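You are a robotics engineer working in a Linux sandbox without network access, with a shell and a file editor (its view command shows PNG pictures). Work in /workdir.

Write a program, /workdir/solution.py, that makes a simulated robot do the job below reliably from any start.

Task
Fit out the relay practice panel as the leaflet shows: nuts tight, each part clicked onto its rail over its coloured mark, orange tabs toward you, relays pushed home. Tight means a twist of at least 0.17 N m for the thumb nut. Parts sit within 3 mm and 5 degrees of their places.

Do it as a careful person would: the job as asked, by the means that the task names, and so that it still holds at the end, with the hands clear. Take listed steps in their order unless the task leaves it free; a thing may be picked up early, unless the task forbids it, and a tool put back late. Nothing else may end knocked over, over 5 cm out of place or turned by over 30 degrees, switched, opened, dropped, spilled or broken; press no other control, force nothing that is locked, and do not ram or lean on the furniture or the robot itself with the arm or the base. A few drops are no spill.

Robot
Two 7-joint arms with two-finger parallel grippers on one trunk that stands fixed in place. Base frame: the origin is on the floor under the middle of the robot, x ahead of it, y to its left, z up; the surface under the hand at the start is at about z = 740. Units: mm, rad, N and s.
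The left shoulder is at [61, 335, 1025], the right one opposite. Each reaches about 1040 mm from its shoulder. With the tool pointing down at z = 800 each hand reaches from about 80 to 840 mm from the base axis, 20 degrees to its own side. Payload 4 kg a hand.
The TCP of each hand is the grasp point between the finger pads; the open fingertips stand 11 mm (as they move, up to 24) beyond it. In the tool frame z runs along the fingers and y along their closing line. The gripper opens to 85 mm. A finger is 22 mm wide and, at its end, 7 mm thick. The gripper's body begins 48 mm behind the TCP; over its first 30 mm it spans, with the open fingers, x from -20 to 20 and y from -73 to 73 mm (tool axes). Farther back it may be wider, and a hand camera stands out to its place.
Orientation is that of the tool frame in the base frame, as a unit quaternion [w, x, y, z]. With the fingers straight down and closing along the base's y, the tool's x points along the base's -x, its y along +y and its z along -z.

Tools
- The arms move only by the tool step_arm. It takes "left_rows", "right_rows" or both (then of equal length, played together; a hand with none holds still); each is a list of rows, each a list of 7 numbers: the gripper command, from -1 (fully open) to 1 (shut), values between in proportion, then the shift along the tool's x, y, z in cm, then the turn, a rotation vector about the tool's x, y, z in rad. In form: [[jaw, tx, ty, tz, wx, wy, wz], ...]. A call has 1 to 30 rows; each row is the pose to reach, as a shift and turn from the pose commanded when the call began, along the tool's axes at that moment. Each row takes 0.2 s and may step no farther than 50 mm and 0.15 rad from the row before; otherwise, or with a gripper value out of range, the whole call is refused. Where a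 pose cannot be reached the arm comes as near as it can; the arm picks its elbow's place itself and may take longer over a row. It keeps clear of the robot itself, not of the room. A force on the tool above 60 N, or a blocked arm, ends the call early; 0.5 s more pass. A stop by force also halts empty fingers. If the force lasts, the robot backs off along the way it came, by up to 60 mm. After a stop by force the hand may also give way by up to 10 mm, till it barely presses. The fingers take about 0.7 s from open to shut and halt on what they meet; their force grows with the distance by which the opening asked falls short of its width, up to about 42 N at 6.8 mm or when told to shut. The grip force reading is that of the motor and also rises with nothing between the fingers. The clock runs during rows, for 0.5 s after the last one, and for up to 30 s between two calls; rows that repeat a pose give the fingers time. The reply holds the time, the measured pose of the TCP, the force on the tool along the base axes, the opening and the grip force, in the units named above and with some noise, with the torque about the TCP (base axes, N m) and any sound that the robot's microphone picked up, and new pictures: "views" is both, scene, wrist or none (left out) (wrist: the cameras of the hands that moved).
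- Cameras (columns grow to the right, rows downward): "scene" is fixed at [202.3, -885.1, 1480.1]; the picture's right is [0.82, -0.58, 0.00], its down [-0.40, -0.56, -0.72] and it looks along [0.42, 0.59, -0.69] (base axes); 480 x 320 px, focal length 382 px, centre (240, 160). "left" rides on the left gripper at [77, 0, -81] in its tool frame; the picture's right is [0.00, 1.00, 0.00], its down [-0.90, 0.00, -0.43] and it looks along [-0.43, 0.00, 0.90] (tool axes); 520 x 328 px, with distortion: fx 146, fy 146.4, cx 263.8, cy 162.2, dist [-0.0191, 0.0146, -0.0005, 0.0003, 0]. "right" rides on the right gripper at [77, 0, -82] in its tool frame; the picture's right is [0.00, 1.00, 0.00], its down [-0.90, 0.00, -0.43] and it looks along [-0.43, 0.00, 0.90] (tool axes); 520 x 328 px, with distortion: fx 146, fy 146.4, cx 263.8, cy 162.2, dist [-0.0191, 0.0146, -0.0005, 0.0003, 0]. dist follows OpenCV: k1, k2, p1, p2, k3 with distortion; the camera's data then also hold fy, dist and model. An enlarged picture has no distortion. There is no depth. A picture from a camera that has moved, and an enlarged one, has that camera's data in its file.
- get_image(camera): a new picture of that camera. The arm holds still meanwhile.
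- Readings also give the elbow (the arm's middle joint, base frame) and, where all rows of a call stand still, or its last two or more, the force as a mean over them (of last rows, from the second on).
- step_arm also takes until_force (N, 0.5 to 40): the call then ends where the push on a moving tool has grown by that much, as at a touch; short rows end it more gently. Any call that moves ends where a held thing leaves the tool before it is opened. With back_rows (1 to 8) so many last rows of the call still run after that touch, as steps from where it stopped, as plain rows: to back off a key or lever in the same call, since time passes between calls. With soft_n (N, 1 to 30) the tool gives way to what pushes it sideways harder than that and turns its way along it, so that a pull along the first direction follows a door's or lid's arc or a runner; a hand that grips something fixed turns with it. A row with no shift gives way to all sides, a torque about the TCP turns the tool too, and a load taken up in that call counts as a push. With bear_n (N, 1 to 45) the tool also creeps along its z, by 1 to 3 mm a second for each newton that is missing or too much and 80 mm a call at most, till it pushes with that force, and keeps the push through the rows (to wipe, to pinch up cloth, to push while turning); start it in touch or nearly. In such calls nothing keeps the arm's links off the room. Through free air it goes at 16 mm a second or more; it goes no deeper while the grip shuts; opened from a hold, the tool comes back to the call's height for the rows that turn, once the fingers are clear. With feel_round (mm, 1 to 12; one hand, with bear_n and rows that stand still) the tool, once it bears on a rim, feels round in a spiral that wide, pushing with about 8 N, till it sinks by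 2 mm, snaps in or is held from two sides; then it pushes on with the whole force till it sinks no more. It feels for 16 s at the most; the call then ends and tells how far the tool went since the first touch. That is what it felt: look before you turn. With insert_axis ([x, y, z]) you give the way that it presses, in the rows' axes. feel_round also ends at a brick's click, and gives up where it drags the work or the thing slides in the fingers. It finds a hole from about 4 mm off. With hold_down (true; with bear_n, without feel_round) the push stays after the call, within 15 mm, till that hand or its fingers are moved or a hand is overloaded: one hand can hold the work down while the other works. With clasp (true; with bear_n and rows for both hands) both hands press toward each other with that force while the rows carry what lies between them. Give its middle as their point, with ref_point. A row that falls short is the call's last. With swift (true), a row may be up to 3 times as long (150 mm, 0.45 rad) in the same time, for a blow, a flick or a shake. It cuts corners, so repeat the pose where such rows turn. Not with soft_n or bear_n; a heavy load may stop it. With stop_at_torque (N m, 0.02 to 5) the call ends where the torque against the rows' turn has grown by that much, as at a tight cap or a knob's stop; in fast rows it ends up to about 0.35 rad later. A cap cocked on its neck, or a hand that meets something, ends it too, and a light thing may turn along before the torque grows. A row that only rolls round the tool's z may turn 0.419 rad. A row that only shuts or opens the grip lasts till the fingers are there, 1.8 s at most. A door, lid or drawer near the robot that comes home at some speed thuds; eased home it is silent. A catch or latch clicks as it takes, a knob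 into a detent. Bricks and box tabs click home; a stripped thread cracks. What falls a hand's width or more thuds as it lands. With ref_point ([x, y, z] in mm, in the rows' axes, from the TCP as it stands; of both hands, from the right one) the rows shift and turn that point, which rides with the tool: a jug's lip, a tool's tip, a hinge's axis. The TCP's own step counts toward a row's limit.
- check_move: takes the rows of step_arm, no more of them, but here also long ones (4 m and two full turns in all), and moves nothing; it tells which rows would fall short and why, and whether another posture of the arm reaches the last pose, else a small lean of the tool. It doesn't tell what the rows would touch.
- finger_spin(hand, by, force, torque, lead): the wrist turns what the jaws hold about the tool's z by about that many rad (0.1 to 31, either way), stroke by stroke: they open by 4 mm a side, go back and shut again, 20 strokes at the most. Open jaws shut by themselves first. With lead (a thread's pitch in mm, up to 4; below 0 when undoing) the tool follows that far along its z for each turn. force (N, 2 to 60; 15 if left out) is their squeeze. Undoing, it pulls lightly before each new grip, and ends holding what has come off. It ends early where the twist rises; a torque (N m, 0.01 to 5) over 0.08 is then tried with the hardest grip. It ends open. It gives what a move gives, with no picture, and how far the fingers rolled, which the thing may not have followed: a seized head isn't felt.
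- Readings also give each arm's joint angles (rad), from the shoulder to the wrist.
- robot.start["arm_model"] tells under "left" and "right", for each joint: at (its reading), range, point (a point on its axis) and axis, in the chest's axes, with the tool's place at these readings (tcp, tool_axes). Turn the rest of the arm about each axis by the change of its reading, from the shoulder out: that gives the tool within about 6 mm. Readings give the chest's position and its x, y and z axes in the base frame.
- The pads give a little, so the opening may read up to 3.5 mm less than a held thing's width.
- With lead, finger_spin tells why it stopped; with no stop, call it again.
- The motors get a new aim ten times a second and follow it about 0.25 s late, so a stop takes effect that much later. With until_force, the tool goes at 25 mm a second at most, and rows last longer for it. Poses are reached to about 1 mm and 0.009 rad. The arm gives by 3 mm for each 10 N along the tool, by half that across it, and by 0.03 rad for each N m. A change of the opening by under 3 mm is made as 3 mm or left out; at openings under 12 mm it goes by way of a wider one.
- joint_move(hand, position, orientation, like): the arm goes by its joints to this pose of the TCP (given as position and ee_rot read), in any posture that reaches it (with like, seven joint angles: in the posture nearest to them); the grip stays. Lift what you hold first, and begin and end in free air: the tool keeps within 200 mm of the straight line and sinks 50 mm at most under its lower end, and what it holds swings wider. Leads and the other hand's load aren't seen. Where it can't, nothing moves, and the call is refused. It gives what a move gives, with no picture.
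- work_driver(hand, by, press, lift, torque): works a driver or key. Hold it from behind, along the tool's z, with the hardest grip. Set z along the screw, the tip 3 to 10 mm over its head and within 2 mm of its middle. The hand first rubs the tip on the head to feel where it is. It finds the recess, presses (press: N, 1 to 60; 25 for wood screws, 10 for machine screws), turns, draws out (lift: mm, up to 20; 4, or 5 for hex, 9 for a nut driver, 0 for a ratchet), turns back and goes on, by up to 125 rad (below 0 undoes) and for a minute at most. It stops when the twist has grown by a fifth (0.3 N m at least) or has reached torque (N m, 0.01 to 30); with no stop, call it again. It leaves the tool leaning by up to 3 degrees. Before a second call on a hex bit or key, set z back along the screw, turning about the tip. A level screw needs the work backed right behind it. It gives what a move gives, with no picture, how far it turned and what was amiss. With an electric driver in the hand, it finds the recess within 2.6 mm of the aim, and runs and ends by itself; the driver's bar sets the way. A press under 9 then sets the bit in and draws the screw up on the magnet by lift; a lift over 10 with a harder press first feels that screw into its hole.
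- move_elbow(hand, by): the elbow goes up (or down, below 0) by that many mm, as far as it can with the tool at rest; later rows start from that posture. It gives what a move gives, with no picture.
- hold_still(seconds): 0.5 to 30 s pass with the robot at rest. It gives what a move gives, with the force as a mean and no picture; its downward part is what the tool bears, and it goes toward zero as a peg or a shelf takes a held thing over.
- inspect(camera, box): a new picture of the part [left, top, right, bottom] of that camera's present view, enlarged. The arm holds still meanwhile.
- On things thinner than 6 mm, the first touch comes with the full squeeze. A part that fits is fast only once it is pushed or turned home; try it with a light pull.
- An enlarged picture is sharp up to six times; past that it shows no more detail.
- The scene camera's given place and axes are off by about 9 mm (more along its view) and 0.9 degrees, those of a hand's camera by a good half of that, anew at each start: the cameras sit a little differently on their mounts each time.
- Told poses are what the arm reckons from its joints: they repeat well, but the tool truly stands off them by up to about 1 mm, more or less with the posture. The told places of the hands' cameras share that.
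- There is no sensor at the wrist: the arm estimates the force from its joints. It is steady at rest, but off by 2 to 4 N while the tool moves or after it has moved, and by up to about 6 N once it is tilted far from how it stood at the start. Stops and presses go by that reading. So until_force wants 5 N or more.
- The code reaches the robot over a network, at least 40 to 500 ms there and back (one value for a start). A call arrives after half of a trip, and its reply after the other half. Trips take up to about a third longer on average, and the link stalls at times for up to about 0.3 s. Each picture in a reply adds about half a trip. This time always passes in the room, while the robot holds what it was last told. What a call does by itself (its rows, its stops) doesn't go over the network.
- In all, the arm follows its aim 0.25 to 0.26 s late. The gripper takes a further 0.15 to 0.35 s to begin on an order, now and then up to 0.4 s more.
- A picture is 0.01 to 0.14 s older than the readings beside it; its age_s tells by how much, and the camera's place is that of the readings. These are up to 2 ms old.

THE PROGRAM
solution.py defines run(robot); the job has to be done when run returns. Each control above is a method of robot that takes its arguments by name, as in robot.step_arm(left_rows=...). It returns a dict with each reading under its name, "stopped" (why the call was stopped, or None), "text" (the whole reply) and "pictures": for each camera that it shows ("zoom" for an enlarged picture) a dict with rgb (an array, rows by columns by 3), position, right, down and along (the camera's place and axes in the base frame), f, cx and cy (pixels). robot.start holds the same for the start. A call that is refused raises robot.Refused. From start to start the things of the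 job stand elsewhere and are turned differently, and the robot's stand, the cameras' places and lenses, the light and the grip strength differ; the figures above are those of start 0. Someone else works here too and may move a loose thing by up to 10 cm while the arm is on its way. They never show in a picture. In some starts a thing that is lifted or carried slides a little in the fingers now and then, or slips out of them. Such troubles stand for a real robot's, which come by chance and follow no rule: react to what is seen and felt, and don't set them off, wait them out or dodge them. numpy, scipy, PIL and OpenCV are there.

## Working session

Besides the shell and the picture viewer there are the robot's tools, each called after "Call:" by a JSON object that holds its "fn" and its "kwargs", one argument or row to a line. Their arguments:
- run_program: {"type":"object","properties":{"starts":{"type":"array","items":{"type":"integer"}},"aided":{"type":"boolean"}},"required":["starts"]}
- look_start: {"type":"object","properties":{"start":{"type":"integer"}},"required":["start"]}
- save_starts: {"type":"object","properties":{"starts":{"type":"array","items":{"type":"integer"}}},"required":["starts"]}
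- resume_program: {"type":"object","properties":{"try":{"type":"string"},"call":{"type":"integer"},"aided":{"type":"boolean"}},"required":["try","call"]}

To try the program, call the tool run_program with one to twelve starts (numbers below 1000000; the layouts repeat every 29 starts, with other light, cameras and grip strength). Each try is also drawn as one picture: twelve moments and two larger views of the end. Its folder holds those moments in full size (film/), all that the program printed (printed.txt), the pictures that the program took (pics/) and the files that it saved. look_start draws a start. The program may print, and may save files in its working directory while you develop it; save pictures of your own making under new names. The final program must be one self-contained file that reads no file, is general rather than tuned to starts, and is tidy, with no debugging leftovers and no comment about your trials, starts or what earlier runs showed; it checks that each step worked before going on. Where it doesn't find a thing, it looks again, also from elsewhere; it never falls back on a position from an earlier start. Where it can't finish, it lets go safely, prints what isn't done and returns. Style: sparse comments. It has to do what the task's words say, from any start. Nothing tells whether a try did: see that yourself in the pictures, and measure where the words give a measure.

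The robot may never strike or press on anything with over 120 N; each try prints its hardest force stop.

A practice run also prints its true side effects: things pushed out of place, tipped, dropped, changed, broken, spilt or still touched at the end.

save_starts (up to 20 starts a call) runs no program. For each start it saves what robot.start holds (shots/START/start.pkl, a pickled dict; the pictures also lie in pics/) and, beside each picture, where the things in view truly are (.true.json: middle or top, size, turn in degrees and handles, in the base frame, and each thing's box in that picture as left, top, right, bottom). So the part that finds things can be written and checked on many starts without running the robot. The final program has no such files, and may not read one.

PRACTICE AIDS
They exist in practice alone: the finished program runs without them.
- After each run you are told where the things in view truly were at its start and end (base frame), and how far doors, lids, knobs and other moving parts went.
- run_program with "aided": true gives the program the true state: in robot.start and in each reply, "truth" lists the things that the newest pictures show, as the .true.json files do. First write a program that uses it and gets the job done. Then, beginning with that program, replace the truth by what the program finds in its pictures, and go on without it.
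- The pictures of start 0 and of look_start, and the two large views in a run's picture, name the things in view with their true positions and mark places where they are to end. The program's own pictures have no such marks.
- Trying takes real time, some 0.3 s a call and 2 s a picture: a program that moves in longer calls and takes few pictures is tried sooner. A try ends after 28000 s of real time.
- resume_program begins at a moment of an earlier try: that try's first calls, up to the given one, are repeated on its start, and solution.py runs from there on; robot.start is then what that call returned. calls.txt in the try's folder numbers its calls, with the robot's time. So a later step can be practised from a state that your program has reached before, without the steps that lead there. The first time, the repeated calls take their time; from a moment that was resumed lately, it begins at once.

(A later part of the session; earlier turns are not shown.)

```bash
cd /workdir; ls; ls src; wc -l src/*
```

```text
__pycache__
cal0.pkl
g1.py
g10.py
g11.py
g12.py
g13.py
g14.py
g15.py
g16.py
g2.py
g3.py
g4.py
g5.py
g6.py
g7.py
g8.py
g9.py
mk.sh
off.py
pics
runs
sheet.py
shots
solution.py
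src
start0
tr.py
v
a_geom.py
b_shapes.py
c_vision.py
d_arm.py
d_kinds.py
dev.py
e1.py
e_survey.py
kin.py
t_base.py
t_collect.py
t_e1.py
t_e2.py
t_e3.py
t_e4.py
t_e5.py
t_e6.py
   89 src/a_geom.py
  180 src/b_shapes.py
  274 src/c_vision.py
  152 src/d_arm.py
  150 src/d_kinds.py
   60 src/dev.py
   30 src/e1.py
  134 src/e_survey.py
   38 src/kin.py
   89 src/t_base.py
   26 src/t_collect.py
   25 src/t_e1.py
   32 src/t_e2.py
   20 src/t_e3.py
    9 src/t_e4.py
   32 src/t_e5.py
   40 src/t_e6.py
 1380 total
```

```bash
cd /workdir; kill -- -$(cat /tmp/bash_jobs.1000/9c980e11b19d/pid); cat src/a_geom.py src/b_shapes.py
```

```text
"""Fits out the relay practice panel. Lengths in mm, poses as 4x4 matrices in the base frame."""
import collections
import functools
import itertools

import cv2
import numpy as np
from scipy import ndimage
from scipy.optimize import least_squares
from scipy.spatial import ConvexHull, cKDTree
from scipy.spatial.transform import Rotation

PI = np.pi


class Trouble(Exception):
    """A step did not work."""


# ---------------------------------------------------------------- geometry

def rotation(vector):
    return cv2.Rodrigues(np.array(vector, float))[0]


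def rotvec(matrix):
    return Rotation.from_matrix(matrix).as_rotvec()


def pose(position=(0, 0, 0), axes=np.eye(3)):
    out = np.eye(4)
    out[:3, :3], out[:3, 3] = axes, position
    return out


def shift(x=0.0, y=0.0, z=0.0):
    return pose((x, y, z))


def turn(x=0.0, y=0.0, z=0.0):
    return pose(axes=rotation((x, y, z)))


def nudge(six):
    return pose(six[:3], rotation(six[3:]))


def inv(frame):
    return pose(-frame[:3, :3].T @ frame[:3, 3], frame[:3, :3].T)


def apply(frame, points):
    return np.asarray(points, float) @ frame[:3, :3].T + frame[:3, 3]


def offset(a, b):
    """Shift and rotation vector that lead from a to b, in a's axes."""
    step = inv(a) @ b
    return np.r_[step[:3, 3], rotvec(step[:3, :3])]


def apart(a, b):
    six = offset(a, b)
    return np.linalg.norm(six[:3]), np.linalg.norm(six[3:])


def heading(frame):
    return np.arctan2(frame[1, 0], frame[0, 0])


def wrap(angle):
    return (angle + PI) % (2 * PI) - PI


def unit(vectors):
    return vectors / (np.linalg.norm(vectors, axis=-1, keepdims=True) + 1e-9)


def box(x0, x1, y0, y1, z0, z1):
    return np.array(list(itertools.product((x0, x1), (y0, y1), (z0, z1))), float)


def ring(radius, z, x=0.0, y=0.0, n=24):
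    angles = np.arange(n) * 2 * PI / n
    return np.c_[x + radius * np.cos(angles), y + radius * np.sin(angles), np.full(n, z)]


def rectangle(x, y, half_x, half_y, z):
    return [(x + a * half_x, y + b * half_y, z) for a, b in ((-1, -1), (1, -1), (1, 1), (-1, 1))]


# ---------------------------------------------------------------- shapes

def hull_planes(corners):
    return np.unique(ConvexHull(corners).equations.round(5), axis=0)


def hull_edges(corners):
    hull = ConvexHull(corners)
    for face, neighbours in enumerate(hull.neighbors):
        for k, other in enumerate(neighbours):
            if other > face and hull.equations[face, :3] @ hull.equations[other, :3] < 0.94:
                yield corners[np.delete(hull.simplices[face], k)]


def loop(points):
    points = np.array(points, float)
    return list(zip(points, np.roll(points, -1, axis=0)))


def along_lines(lines, pitch):
    """Points spread along line segments, with their tangents."""
    points, tangents = [np.zeros((0, 3))], [np.zeros((0, 3))]
    for a, b in np.array(lines, float):
        n = max(1, round(np.linalg.norm(b - a) / pitch))
        points.append(a + np.outer((np.arange(n) + 0.5) / n, b - a))
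        tangents.append(np.tile(unit(b - a), (n, 1)))
    return np.vstack(points), np.vstack(tangents)


class Shape:
    """A union of convex solids, with points on its edges and on further visible lines."""

    def __init__(self, solids, lines=(), pitch=2.0):
        planes = [hull_planes(solid) for solid in solids]
        self.planes = np.vstack(planes)
        self.firsts = np.cumsum([0] + [len(p) for p in planes[:-1]])
        self.solids = solids
        self.corners = np.vstack(solids)
        self.middle = (self.corners.min(0) + self.corners.max(0)) / 2
        self.radius = np.linalg.norm(self.corners - self.middle, axis=1).max()
        points, tangents = along_lines([e for solid in solids for e in hull_edges(solid)], pitch)
        u = unit(np.cross(tangents, (0.31, 0.53, 0.79)))
        v = np.cross(tangents, u)
        filled = np.mean([self.distance(points + a * u + b * v) < 0 for a, b, _ in ring(0.3, 0, n=36)], axis=0)
        crease = (abs(filled - 0.5) > 0.04) & (filled < 0.95)
        drawn, drawn_tangents = along_lines(lines, pitch)
        self.points = np.vstack([points[crease], drawn])
        self.tangents = np.vstack([tangents[crease], drawn_tangents])
        self.skin = np.vstack([self.corners, points[::2]])

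    def distance(self, points):
        """A lower bound of the distance to the surface; negative inside."""
        heights = points @ self.planes[:, :3].T + self.planes[:, 3]
        return np.maximum.reduceat(heights, self.firsts, axis=1).min(axis=1)

    def hides(self, eye, points, grow=-0.15):
        near = points @ self.planes[:, :3].T + self.planes[:, 3] - grow
        far = self.planes[:, :3] @ eye + self.planes[:, 3] - grow
        cross = near / (near - far + 1e-9)
        enter = np.where(near > 0, np.where(far > 0, 2, cross), 0)
        leave = np.where((near <= 0) & (far > 0), cross, 1)
        return (np.maximum.reduceat(enter, self.firsts, axis=1)
                < np.minimum.reduceat(leave, self.firsts, axis=1)).any(axis=1)


def clearance(shape, frame, others):
    """The least distance between a shape and a list of (shape, pose), counted up to 30 mm."""
    least = 30.0
    for other, other_frame in others:
        relative = inv(frame) @ other_frame
        if shape.distance(apply(relative, other.middle[None]))[0] < other.radius + least:
            least = min(least, shape.distance(apply(relative, other.skin)).min(),
                        other.distance(apply(inv(relative), shape.skin)).min())
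    return least


def prism(half_x, profile):
    return np.array([(x, y, z) for x in (-half_x, half_x) for y, z in profile], float)


def slab(half_x, half_y, z0, z1):
    return box(-half_x, half_x, -half_y, half_y, z0, z1)


def cylinder(radius, z0, z1, x=0.0, y=0.0):
    return np.vstack([ring(radius, z0, x, y), ring(radius, z1, x, y)])


def both_ends(solid):
    return [solid, solid * (1, -1, 1)]


def feet(half_x, half_y):
    return both_ends(prism(half_x, [(18.2, FOOT), (18.2, 3), (20.5, 0), (half_y, 0), (half_y, FOOT)]))


def screws(radius, z, xs, y):
    return [line for x in xs for end in (-y, y) for line in loop(ring(radius, z, x, end, n=8))]


def base_shape(half_x, lines=()):
    grooves = [((-10, y, SOCKET), (10, y, SOCKET)) for y in (-13.1, 13.1)]
    return Shape(feet(half_x, 36.9) + [slab(half_x, 36.9, FOOT, 16.8), slab(half_x, 26, 16.8, 26.8),
                                       slab(half_x, 15, 26.8, SOCKET), box(-5, 5, -43, -36.9, 1.2, 3.6)],
                 grooves + list(lines))


def finger_reach(gap):
    """How far the fingertips stand beyond the TCP."""
    return np.sqrt(57.5 ** 2 - (gap / 2 - 5.7) ** 2) - 33


@functools.lru_cache(None)
def gripper_shape(gap):
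    y, z = gap / 2, finger_reach(gap)
    pad = box(-11, 11, y, y + 7.5, z - 38, z)
    finger = prism(11, [(y + 7, z - 16), (y + 12, z - 22), (y + 15, z - 38), (y + 7, z - 38)])
    links = prism(19.6, [(y + 1, z - 38), (y + 15, z - 36), (y + 31.5, z - 47), (62 + y * 0.28, -60),
                         (68, -95), (7, -95), (5, -72)])
    return Shape(both_ends(pad) + both_ends(finger) + both_ends(links), pitch=4)


def hand(gap, tool):
    return [(gripper_shape(round(gap)), tool), (PALM, tool), (WRIST, tool)]


PALM = Shape([slab(38, 43, -145, -64)], pitch=5)
WRIST = Shape([np.vstack([box(55, 100, -22, 22, -115, -70), box(30, 31, -12, 12, -135, -110)]),
               box(-62, 80, -46, 46, -180, -140), box(-62, -38, -20, 20, -140, -90), slab(46, 46, -350, -180)], pitch=6)

TABLE = 740.0
FOOT = 7.7
SOCKET = 28.8
PLATE_TOP = 20.0
STRIP = 3.0
STUD_TOP = 20.0
STUD_X, RAIL_Y = 108.0, 47.0
PIN_ROWS = (-7.0, 5.0, 9.0)
PIN_LENGTH = 6.0

# x, y, half width and half length of the coloured marks
MARKS = {
    "circuit breaker": [(-70, RAIL_Y, 9, 40)],
    "earth bar": [(66, RAIL_Y, 8, 33)],
    "red block": [(-19.6, RAIL_Y, 6, 33)],
    "grey block": [(-6.5, RAIL_Y, 6, 33), (6.5, RAIL_Y, 6, 33)],
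    "blue block": [(19.6, RAIL_Y, 6, 33)],
    "narrow black base": [(-68, -RAIL_Y, 11.5, 37)],
    "blue base": [(-25, -RAIL_Y, 11.5, 37)],
    "wide black base": [(21, -RAIL_Y, 15, 37)],
    "grey base": [(68, -RAIL_Y, 15, 37)],
}
STUDS = list(itertools.product((-STUD_X, STUD_X), (RAIL_Y, -RAIL_Y)))
DOTS = np.array([(i, j, 0) for i in range(-21, 22) for j in range(-16, 17)]) * 5.5

PLATE = Shape([slab(125, 100, -PLATE_TOP, 0)] + both_ends(box(-120, 120, RAIL_Y - 12, RAIL_Y + 12, 0, STRIP)),
              [line for marks in MARKS.values() for mark in marks for line in loop(rectangle(*mark, 0))], pitch=4)
STUD = Shape([slab(3, 3, 0, STUD_TOP)])
RAIL = Shape([slab(118, 13.5, 0, 1)] + both_ends(box(-118, 118, 12.5, 13.5, 1, 6.5))
             + both_ends(box(-118, 118, 12.5, 17.5, 6.5, 7.5)),
             loop(ring(4, 1, -STUD_X)) + loop(ring(4, 1, STUD_X))
             + [line for x in range(-75, 76, 25) for line in loop(
                 [(x + a + 6.5 * np.sign(a), b, 1) for a, b, _ in apply(turn(z=PI / 10 + 0.01), ring(2.5, 0, n=10))])],
             pitch=5)
NUT = Shape([cylinder(7, 0, 8.6), np.vstack([ring(11.7, 8.6), ring(11.15, 18)])], loop(ring(3.3, 18, n=16)))
BREAKER = Shape(feet(8.75, 40) + [slab(8.75, 40, FOOT, 49.6), slab(8.75, 22.3, 49.6, 67.8),
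                                  box(-5.8, 5.8, -15.6, -8.2, 67.8, 76.5)],
                loop(rectangle(0, 15, 7.5, 3.2, 67.8)) + screws(4.5, 49.6, [0], 31))
EARTH_BAR = Shape(feet(8, 27.9) + [slab(8, 27.9, FOOT, 25.7), slab(4.6, 25.7, 25.7, 35.7)])
BLOCK = Shape(feet(6, 25) + [prism(6, [(s * y, z) for s in (-1, 1) for y, z in ((25, FOOT), (25, 33.8), (17, 45.9))])])
NARROW_BASE = base_shape(11.25)
WIDE_BASE = base_shape(14.6, screws(2.9, 26.8, (-10.5, -3.5, 3.5, 10.5), 20.5) + screws(2.9, 16.8, (-7, 0, 7), 31.5))
AMBER_RELAY = Shape([slab(10.55, 13.4, 0, 35.5)], pitch=1.5)
CLEAR_RELAY = Shape(AMBER_RELAY.solids, loop(rectangle(0, 0, 10.55, 13.4, 5.9)), pitch=1.5)
TIMER = Shape([slab(10.65, 13.75, 0, 45.6), cylinder(8.2, 45.6, 50.6, y=-4)], loop(rectangle(0, 10, 9, 2.5, 45.6)), 1.5)
CHANNEL = Shape([slab(116, 20, 0, 11)], pitch=5)
RAIL_REST = Shape([box(64, 76, -62, 62, 0, 16), box(-76, -64, -62, 62, 0, 16), slab(64, 6, 0, 6)], pitch=5)
LEAFLET = Shape([np.array([(x, y, z) for y in (-212, 212) for x, z in ((0, 0), (110, 280), (220, 0))], float)], pitch=5)
```

```bash
cd /workdir; cat src/c_vision.py src/d_arm.py
```

```text
# ---------------------------------------------------------------- pictures

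def sample(image, pixels):
    pixels = np.asarray(pixels, np.float32)
    grid = pixels if pixels.ndim == 3 else pixels[None]
    values = cv2.remap(image, grid, None, cv2.INTER_LINEAR)
    return values if pixels.ndim == 3 else values[0]


def gradients(image):
    smooth = cv2.GaussianBlur(image.astype(np.float32), (0, 0), 0.7)
    return [cv2.Sobel(smooth, cv2.CV_32F, 1 - k, k, scale=1 / 8) for k in (0, 1)]


def tint(rgb):
    """Log red over green, log blue over green, and log green."""
    red, green, blue = np.moveaxis(np.log(np.asarray(rgb, np.float32) + 8), -1, 0)
    return np.stack([red - green, blue - green, green], -1)


def told_pose(picture):
    axes = np.c_[picture["right"], picture["down"], picture["along"]]
    return pose(picture["position"], Rotation.from_matrix(axes).as_matrix())


class View:
    """An enlarged picture, its camera, and the things known to stand in the way."""

    def __init__(self, picture, camera, tool, blockers, wood=0.0):
        self.rgb = picture["rgb"]
        self.f = picture["f"]
        self.centre = np.array([picture["cx"], picture["cy"]]) - 0.5
        self.size = np.array(self.rgb.shape[1::-1])
        self.camera, self.tool, self.blockers = camera, tool, list(blockers)
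        self.wood = wood

    @functools.lru_cache(6)
    def gradients(self):
        return gradients(self.rgb)

    def odd(self):
        """Where the picture shows something other than bare wood."""
        tints = tint(cv2.GaussianBlur(self.rgb, (0, 0), 1.2)) - self.wood
        slope = np.hypot(*(cv2.Sobel(tints[..., 2], -1, 1 - k, k, scale=1 / 8) for k in (0, 1)))
        slope *= min(2.0, self.scale(self.ground(self.size / 2, TABLE)))
        odd = (np.hypot(1.3 * tints[..., 0], tints[..., 1]) > 0.17) | (slope > 0.07)
        return cv2.morphologyEx(odd.astype(np.uint8), cv2.MORPH_CLOSE, np.ones((5, 5)))

    def colour(self, mask):
        """The tint within a mask, against that of the table."""
        bare = self.rgb[::4, ::4][self.odd[::4, ::4] == 0]
        table = np.median(tint(bare), axis=0) if len(bare) > 300 else self.wood
        return np.median(tint(self.rgb[mask > 0]), axis=0) - table if mask.any() else np.zeros(3)

    def project(self, points):
        local = apply(inv(self.camera), points)
        return self.f * local[..., :2] / np.maximum(local[..., 2:], 1) + self.centre

    def ground(self, pixels, z):
        flat = (np.asarray(pixels, float) - self.centre) / self.f
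        rays = flat @ self.camera[:3, :2].T + self.camera[:3, 2]
        return self.camera[:3, 3] + rays * (z - self.camera[2, 3]) / np.minimum(rays[..., 2:], -1e-3)

    def flatten(self, points, z):
        """Where points appear on the level z."""
        eye = self.camera[:3, 3]
        return (eye + (points - eye) * (z - eye[2]) / (points[..., 2:] - eye[2]))[..., :2]

    def covers(self, pixels):
        return ((pixels > 2) & (pixels < self.size - 3)).all(axis=-1)

    def scale(self, point):
        """Pixels for each mm at that point."""
        return self.f / max(apply(inv(self.camera), point)[2], 20)

    def shows(self, points):
        seen = self.covers(self.project(points))
        for shape, frame in self.blockers:
            back = inv(frame)
            seen[seen] = ~shape.hides(apply(back, self.camera[:3, 3]), apply(back, points[seen]), grow=0.5)
        return seen

    def shows_on(self, shape, frame, points):
        seen = ~shape.hides(apply(inv(frame), self.camera[:3, 3]), points)
        seen[seen] = self.shows(apply(frame, points[seen]))
        return seen

    def edges(self, shape, frame):
        """The visible edge points of a shape: place, pixel and normal in the picture."""
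        seen = self.shows_on(shape, frame, shape.points)
        places = apply(frame, shape.points[seen])
        pixels = self.project(places)
        run = unit(self.project(apply(frame, (shape.points + shape.tangents)[seen])) - pixels)
        return places, pixels, run[:, ::-1] * (1, -1)

    def nearest_edges(self, pixels, normals, reach):
        """Distance along each normal to the likeliest edge, and its weight."""
        steps = np.arange(-np.ceil(reach) - 1, np.ceil(reach) + 2)
        probes = pixels[:, None] + steps[:, None] * normals[:, None]
        gx, gy = (sample(g, probes) for g in self.gradients())
        nx, ny = normals[:, 0, None, None], normals[:, 1, None, None]
        across = np.linalg.norm(gx * nx + gy * ny, axis=2)
        sharp = np.maximum(across - 1.5 * np.linalg.norm(gx * ny - gy * nx, axis=2), 0)[:, 1:-1]
        left, mid, right = across[:, :-2], across[:, 1:-1], across[:, 2:]
        weight = ((mid >= left) & (mid > right)) * sharp ** 2 / (sharp ** 2 + 25)
        where = steps[1:-1] + 0.5 * (left - right) / np.minimum(left + right - 2 * mid, -1e-6)
        best = np.argmax(weight * sharp ** 0.2 * np.exp(-(steps[1:-1] / reach) ** 2), axis=1)
        rows = np.arange(len(pixels))
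        return np.clip(where[rows, best], steps[0], steps[-1]), weight[rows, best]

    def outline(self, shape, frame):
        mask = np.zeros(self.rgb.shape[:2], np.uint8)
        for solid in shape.solids:
            corners = apply(frame, solid)
            if apply(inv(self.camera), corners)[:, 2].min() > 5:
                cv2.fillConvexPoly(mask, cv2.convexHull(self.project(corners).round().astype(np.int32)), 1)
        return mask


def edge_score(shape, frame, views, within=0.45):
    """The share of a shape's visible edges that the pictures confirm."""
    votes = []
    for view in views:
        _, pixels, normals = view.edges(shape, frame)
        if len(pixels):
            slack = max(1.0, within * view.scale(frame[:3, 3]))
            miss, weight = view.nearest_edges(pixels, normals, slack)
            votes.extend(weight * np.exp(-(miss / slack) ** 4))
    return np.sum(votes) / max(len(votes), 25)


ON_TABLE = (20, 20, 0.01, 1e-4, 1e-4, 0.5)
FREE = (20, 20, 20, 0.2, 0.2, 0.2)


def fit(shape, guess, views, spread=ON_TABLE, axes=np.eye(3), reach=3.0):
    """Moves a shape onto the edges in the pictures. spread: how freely it shifts and turns in axes."""
    pivot = pose(apply(guess, shape.middle), axes)
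    frame, total = guess, np.zeros(6)
    prior = np.diag(1 / np.square(spread))
    for span in np.geomspace(reach, 0.4, 7):
        rows, misses, weights, limits = [], [], [], []
        for view in views:
            places, pixels, normals = view.edges(shape, frame)
            if len(places) < 5:
                continue
            limit = max(1.5, span * view.scale(pivot[:3, 3]))
            miss, weight = view.nearest_edges(pixels, normals, limit)
            push = np.stack([((view.project(places + 0.1 * a) - pixels) * normals).sum(1) * 10 for a in axes.T], 1)
            rows.append(np.c_[push, np.cross(apply(inv(pivot), places), push)])
            misses.append(miss)
            weights.append(weight)
            limits.append(np.full(len(miss), limit))
        if not rows:
            return guess, 0.0
        rows, misses, weights, limits = map(np.concatenate, (rows, misses, weights, limits))
        step = np.zeros(6)
        for soft in (1.0, 0.5, 0.35, 0.35):
            weighted = rows.T * weights / (1 + ((misses - rows @ step) / (soft * limits)) ** 2) ** 2
            step = np.linalg.solve(weighted @ rows + prior, weighted @ misses - prior @ total)
        total += step
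        frame = pivot @ nudge(total) @ inv(pivot) @ guess
    return frame, edge_score(shape, frame, views)


def edge_field(view, middle, half, cell):
    """Edges seen from above on a grid round middle, as vectors at twice the angle of their normal."""
    steps = (np.arange(4 * half + 2) - 2 * half - 0.5) * cell / 2
    pixels = view.project(middle + np.dstack(np.broadcast_arrays(steps[None], steps[:, None], 0)))
    gx, gy = gradients(sample(view.rgb, pixels))
    field = np.dstack([(gx * gx - gy * gy).sum(2), 2 * (gx * gy).sum(2)])
    field /= np.linalg.norm(field, axis=2, keepdims=True) + 50
    field *= cv2.erode(view.covers(pixels).astype(np.uint8), np.ones((5, 5)))[..., None]
    return cv2.resize(cv2.GaussianBlur(field, (0, 0), 1.6), (2 * half + 1,) * 2, interpolation=cv2.INTER_AREA)


def match(shape, frames, view, radius, keep=3):
    """Slides each trial pose level by up to radius; returns those that lie best on the edges."""
    middle = apply(frames[0], shape.middle)
    middle[2] = (middle[2] + 2 * apply(frames[0], shape.corners)[:, 2].max()) / 3
    cell = max(1.0, shape.radius / 60)
    slide, half = int(radius / cell) + 1, int(1.4 * shape.radius / cell) + 3
    field = edge_field(view, middle, half + slide, cell)
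    step = 1 + len(shape.points) // 300
    points, tangents = shape.points[::step], shape.tangents[::step]
    found = []
    for frame in frames:
        seen = ~shape.hides(apply(inv(frame), view.camera[:3, 3]), points)
        flat = view.flatten(apply(frame, points[seen]), middle[2])
        run = unit(view.flatten(apply(frame, (points + tangents)[seen]), middle[2]) - flat)
        u, v = np.clip(((flat - middle[:2]) / cell + half).round().astype(int), 0, 2 * half).T
        template = np.zeros((2 * half + 1, 2 * half + 1, 2), np.float32)
        template[v, u] = np.c_[run[:, 1] ** 2 - run[:, 0] ** 2, -2 * run[:, 0] * run[:, 1]]
        _, score, _, place = cv2.minMaxLoc(cv2.matchTemplate(field, template, cv2.TM_CCORR))
        moved = shift(*(np.array(place) - slide) * cell)
        found.append((score / (np.count_nonzero(template.any(axis=2)) + 1), moved @ frame))
    best = []
    for _, frame in sorted(found, key=lambda item: -item[0]):
        if len(best) < keep and all(apart(frame, other)[1] > 0.3 or apart(frame, other)[0] > 12 for other in best):
            best.append(frame)
    return best


def all_headings(shape, rest, place, level, full=2 * PI):
    """A shape that rests as given on a level, with its middle over place, turned every way."""
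    middle = apply(rest, shape.middle)
    lying = shift(-middle[0], -middle[1], -apply(rest, shape.corners)[:, 2].min()) @ rest
    return [shift(place[0], place[1], level) @ turn(z=a) @ lying for a in np.arange(0, full, PI / 40)]


def fit_dots(guess, views, spread):
    """Refines the plate's pose on its perforation; also returns how many holes agree."""
    seen = []
    for view in views:
        scale = view.scale(view.ground(view.size / 2, guess[2, 3]))
        size = 2 * int(1.5 * scale) + 3
        dark = cv2.morphologyEx(view.rgb.astype(np.float32).mean(2), cv2.MORPH_BLACKHAT, np.ones((size, size)))
        dark = cv2.GaussianBlur(dark, (0, 0), max(1.0, 0.55 * scale))
        v, u = np.array(np.nonzero(((dark == cv2.dilate(dark, np.ones((5, 5)))) & (dark > 12))[1:-1, 1:-1])) + 1
        peaks = np.c_[u, v].astype(float)
        for axis, (a, b) in enumerate(((dark[v, u - 1], dark[v, u + 1]), (dark[v - 1, u], dark[v + 1, u]))):
            peaks[:, axis] += 0.5 * (a - b) / np.minimum(a + b - 2 * dark[v, u], -1e-6)
        dots = DOTS[~PLATE.hides(apply(inv(guess), view.camera[:3, 3]), DOTS + (0, 0, 0.1))]
        dots = dots[view.shows(apply(guess, dots))]
        if len(peaks) and len(dots):
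            seen.append((view, scale, dots, cKDTree(peaks)))
    six, count = np.zeros(6), 0
    for limit in (1.6, 0.7, 0.3):
        pairs = []
        for view, scale, dots, tree in seen:
            gap, index = tree.query(view.project(apply(guess @ nudge(six), dots)))
            pairs.append((view, dots[gap < limit * scale], tree.data[index[gap < limit * scale]]))
        count = sum(len(dots) for _, dots, _ in pairs)
        if count < 12:
            return guess, 0

        def misses(x):
            off = [(view.project(apply(guess @ nudge(x), dots)) - peaks).ravel() for view, dots, peaks in pairs]
            off = np.concatenate(off)
            return np.r_[off / (1 + (off / 0.5) ** 2) ** 0.25, 0.3 * x / spread]

        six = least_squares(misses, six, x_scale=[1, 1, 1, 0.01, 0.01, 0.01]).x
    return guess @ nudge(six), count


def search_plate(view, place, level, radius):
    trials = match(PLATE, all_headings(PLATE, np.eye(4), place, level), view, radius, keep=2)
    trials += [frame @ turn(z=PI) for frame in trials]
    return max((fit(PLATE, frame, [view], (20, 20, 5, 0.01, 0.01, 0.2), reach=5) for frame in trials),
               key=lambda result: result[1])


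def sight_plate(view, guess):
    """The plate's pose as one uncalibrated picture shows it, or None."""
    trials = [guess @ turn(z=a) @ shift(z=z) for a in (-0.03, 0, 0.03) for z in (-8, 0, 8)]
    frame, _ = fit(PLATE, match(PLATE, trials, view, 25)[0], [view], FREE, reach=4)
    frame, holes = fit_dots(frame, [view], FREE)
    return frame if holes > 150 and edge_score(PLATE, frame, [view], 0.8) > 0.4 else None


def solve_mount(sightings):
    """The error of a camera's mount and the plate's pose, from (told camera pose, plate pose as seen)."""
    first = sightings[0][1]

    def misses(x):
        return np.concatenate([offset(first @ nudge(x[6:]), camera @ nudge(x[:6]) @ inv(camera) @ plate)
                               * (1, 1, 1, 200, 200, 200) for camera, plate in sightings]
                              + [x[:6] * (0.015, 0.015, 0.015, 8, 8, 8)])

    result = least_squares(misses, np.zeros(12), loss="soft_l1", f_scale=0.3)
    return nudge(result.x[:6]), first @ nudge(result.x[6:]), abs(result.fun[:-6]).max()


# ---------------------------------------------------------------- arms

DOWN = turn(y=PI)
OPEN = 85.0


def floats(values):
    return [float(v) for v in values]


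class Chain:
    """Kinematics of one arm."""

    def __init__(self, start, name):
        model = start["arm_model"][name]
        chest = pose(start["chest position"], np.array(start["chest axes"]).T)
        self.zero = np.array(model["at"])
        self.low, self.high = np.array(model["range"]).T
        self.points = apply(chest, model["point"])
        self.axes = unit(np.array(model["axis"]) @ chest[:3, :3].T)
        self.tool = chest @ pose(model["tcp"], np.array(model["tool_axes"]).T)
        self.shoulder = self.points[1]
        self.wrist = apply(inv(self.tool), self.points[5])
        self.length = np.linalg.norm(np.diff(self.points[1::2], axis=0), axis=1).sum()

    def forward(self, joints):
        frame, points, axes = np.eye(4), np.zeros((7, 3)), np.zeros((7, 3))
        for i, (point, axis) in enumerate(zip(self.points, self.axes)):
            points[i], axes[i] = frame[:3, :3] @ point + frame[:3, 3], frame[:3, :3] @ axis
            frame[:3, :3] = frame[:3, :3] @ rotation(axis * (joints[i] - self.zero[i]))
            frame[:3, 3] = points[i] - frame[:3, :3] @ point
        return frame @ self.tool, points, axes

    def spans(self, target):
        return 260 < np.linalg.norm(apply(target, self.wrist) - self.shoulder) < self.length - 12

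    def descend(self, target, joints, elbow):
        joints = np.array(joints, float)
        for _ in range(40):
            tool, points, axes = self.forward(joints)
            miss = np.r_[(target - tool)[:3, 3] / 400, rotvec(target[:3, :3] @ tool[:3, :3].T), elbow - joints[2]]
            if abs(miss).max() < 1e-3:
                return wrap(joints)
            slope = np.vstack([np.cross(axes, tool[:3, 3] - points).T / 400, axes.T, np.eye(7)[2]])
            step = np.linalg.solve(slope.T @ slope + 1e-3 * np.eye(7), slope.T @ miss)
            joints += step * min(1, 0.6 / (abs(step[:6]).max() + 1e-9))
            joints[3] = max(joints[3], 0.15)
        return None

    def solve(self, target):
        """Joint angles for a tool pose with the elbow up and room at every joint, or None."""
        if not self.spans(target):
            return None
        for elbow in (-0.5, -0.9, -0.1, -1.3, 0.3):
            joints = self.descend(target, (0, 0.7, elbow, 1.4, 0.3, 1.1, 0), elbow)
            if joints is None:
                continue
            flipped = wrap(joints * (1, 1, 1, 1, 1, -1, 1) + (0, 0, 0, 0, PI, 0, PI))
            joints = flipped if joints[5] < 0 else joints
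            room = np.minimum(joints - self.low, self.high - joints)
            if (room > (0.15, 0.15, 0.15, 0.08, 0.2, 0.08, 0.15)).all() and joints[5] > 0.25 and joints[1] < 1.45:
                return joints
        return None


class Arm:
    """One arm with its gripper and camera."""

    def __init__(self, robot, name):
        self.robot, self.name = robot, name
        self.side = 1 if name == "left" else -1
        self.chain = Chain(robot.start, name)
        self.read(robot.start)
        self.aim = self.tool
        self.asked = OPEN
        self.lens = robot.start["pictures"][name]
        self.mount = inv(self.tool) @ told_pose(self.lens)
        self.mount_error = np.eye(4)
        self.load = None
        self.in_hand = None

    def read(self, reply):
        w, x, y, z = reply[self.name + "_ee_rot"]
        self.tool = pose(reply[self.name + "_position"], Rotation.from_quat([x, y, z, w]).as_matrix())
        self.joints = np.array(reply[self.name + "_joint angles"])
        self.force = np.array(reply[self.name + "_wrist_force"])
        self.gap = reply[self.name + "_finger_gap"]

    def call(self, control, **arguments):
        try:
            reply = getattr(self.robot, control)(**arguments)
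        except self.robot.Refused as refusal:
            raise Trouble(f"{control} was refused: {refusal}") from refusal
        if self.name + "_position" in reply:
            self.read(reply)
        return reply

    def rest(self, seconds=0.5):
        return self.call("hold_still", seconds=seconds)

    def play(self, poses, **options):
        jaw = 1 - 2 * self.asked / OPEN
        for first in range(0, len(poses), 30):
            batch = poses[first:first + 30]
            rows = [floats([jaw, *offset(self.aim, p) / (10, 10, 10, 1, 1, 1)]) for p in batch]
            reply = self.call("step_arm", **{self.name + "_rows": rows}, **options)
            short = "out of reach" in reply["text"]
            self.aim = self.tool if reply["stopped"] or short or "bear_n" in options else batch[-1]
            if short and apart(self.tool, batch[-1])[0] > 3 and not reply["stopped"]:
                raise Trouble(f"the {self.name} arm fell short")
            if reply["stopped"]:
                break
        return reply

    def glide(self, target, speed=100.0, settle=0, **options):
        """Moves the tool in a straight line."""
        six = offset(self.aim, target)
        n = int(max(np.linalg.norm(six[:3]) / (0.2 * speed), np.linalg.norm(six[3:]) / 0.12)) + 1
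        return self.play([self.aim @ nudge(six * (k + 1) / n) for k in range(n)] + [target] * settle, **options)

    def swing(self, target, joints):
        x, y, z, w = Rotation.from_matrix(target[:3, :3]).as_quat()
        reply = self.call("joint_move", hand=self.name, position=floats(target[:3, 3]),
                          orientation=floats((w, x, y, z)), like=floats(joints))
        self.aim = self.tool if reply["stopped"] else target
        return reply

    def set_gap(self, gap):
        self.asked = float(np.clip(gap, 0, OPEN))
        return self.play([self.aim] * 2)

    def look(self, point, radius, blockers=()):
        """An enlarged picture that shows radius mm around a point."""
        local = apply(inv(self.tool @ self.mount @ self.mount_error), point)
        depth = max(local[2], 30)
        size = np.array(self.lens["rgb"].shape[1::-1])
        high = np.clip(self.lens["f"] * radius * np.linalg.norm(local) / depth ** 2, size[1] / 12, size[1] / 2.1)
        half = size / size[1] * high
        middle = np.clip(self.lens["f"] * local[:2] / depth + (self.lens["cx"], self.lens["cy"]), half, size - half)
        reply = self.call("inspect", camera=self.name, box=floats([*(middle - half), *(middle + half)]))
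        picture = reply["pictures"]["zoom"]
        told = told_pose(picture)
        tool = told @ inv(self.mount)
        return View(picture, told @ self.mount_error, tool, [*hand(self.gap, tool)[:2], *blockers])

    def viewpoint(self, point, distance, yaw, lean=0.0, off_axis=0.0):
        """The tool pose, leaning forward by lean, that sees a point off_axis above the picture's middle."""
        axes = turn(z=yaw) @ turn(y=-lean) @ DOWN
        sight = distance * np.array([0, -np.sin(off_axis), np.cos(off_axis)])
        return pose(point - apply(axes @ self.mount, sight)) @ axes
```

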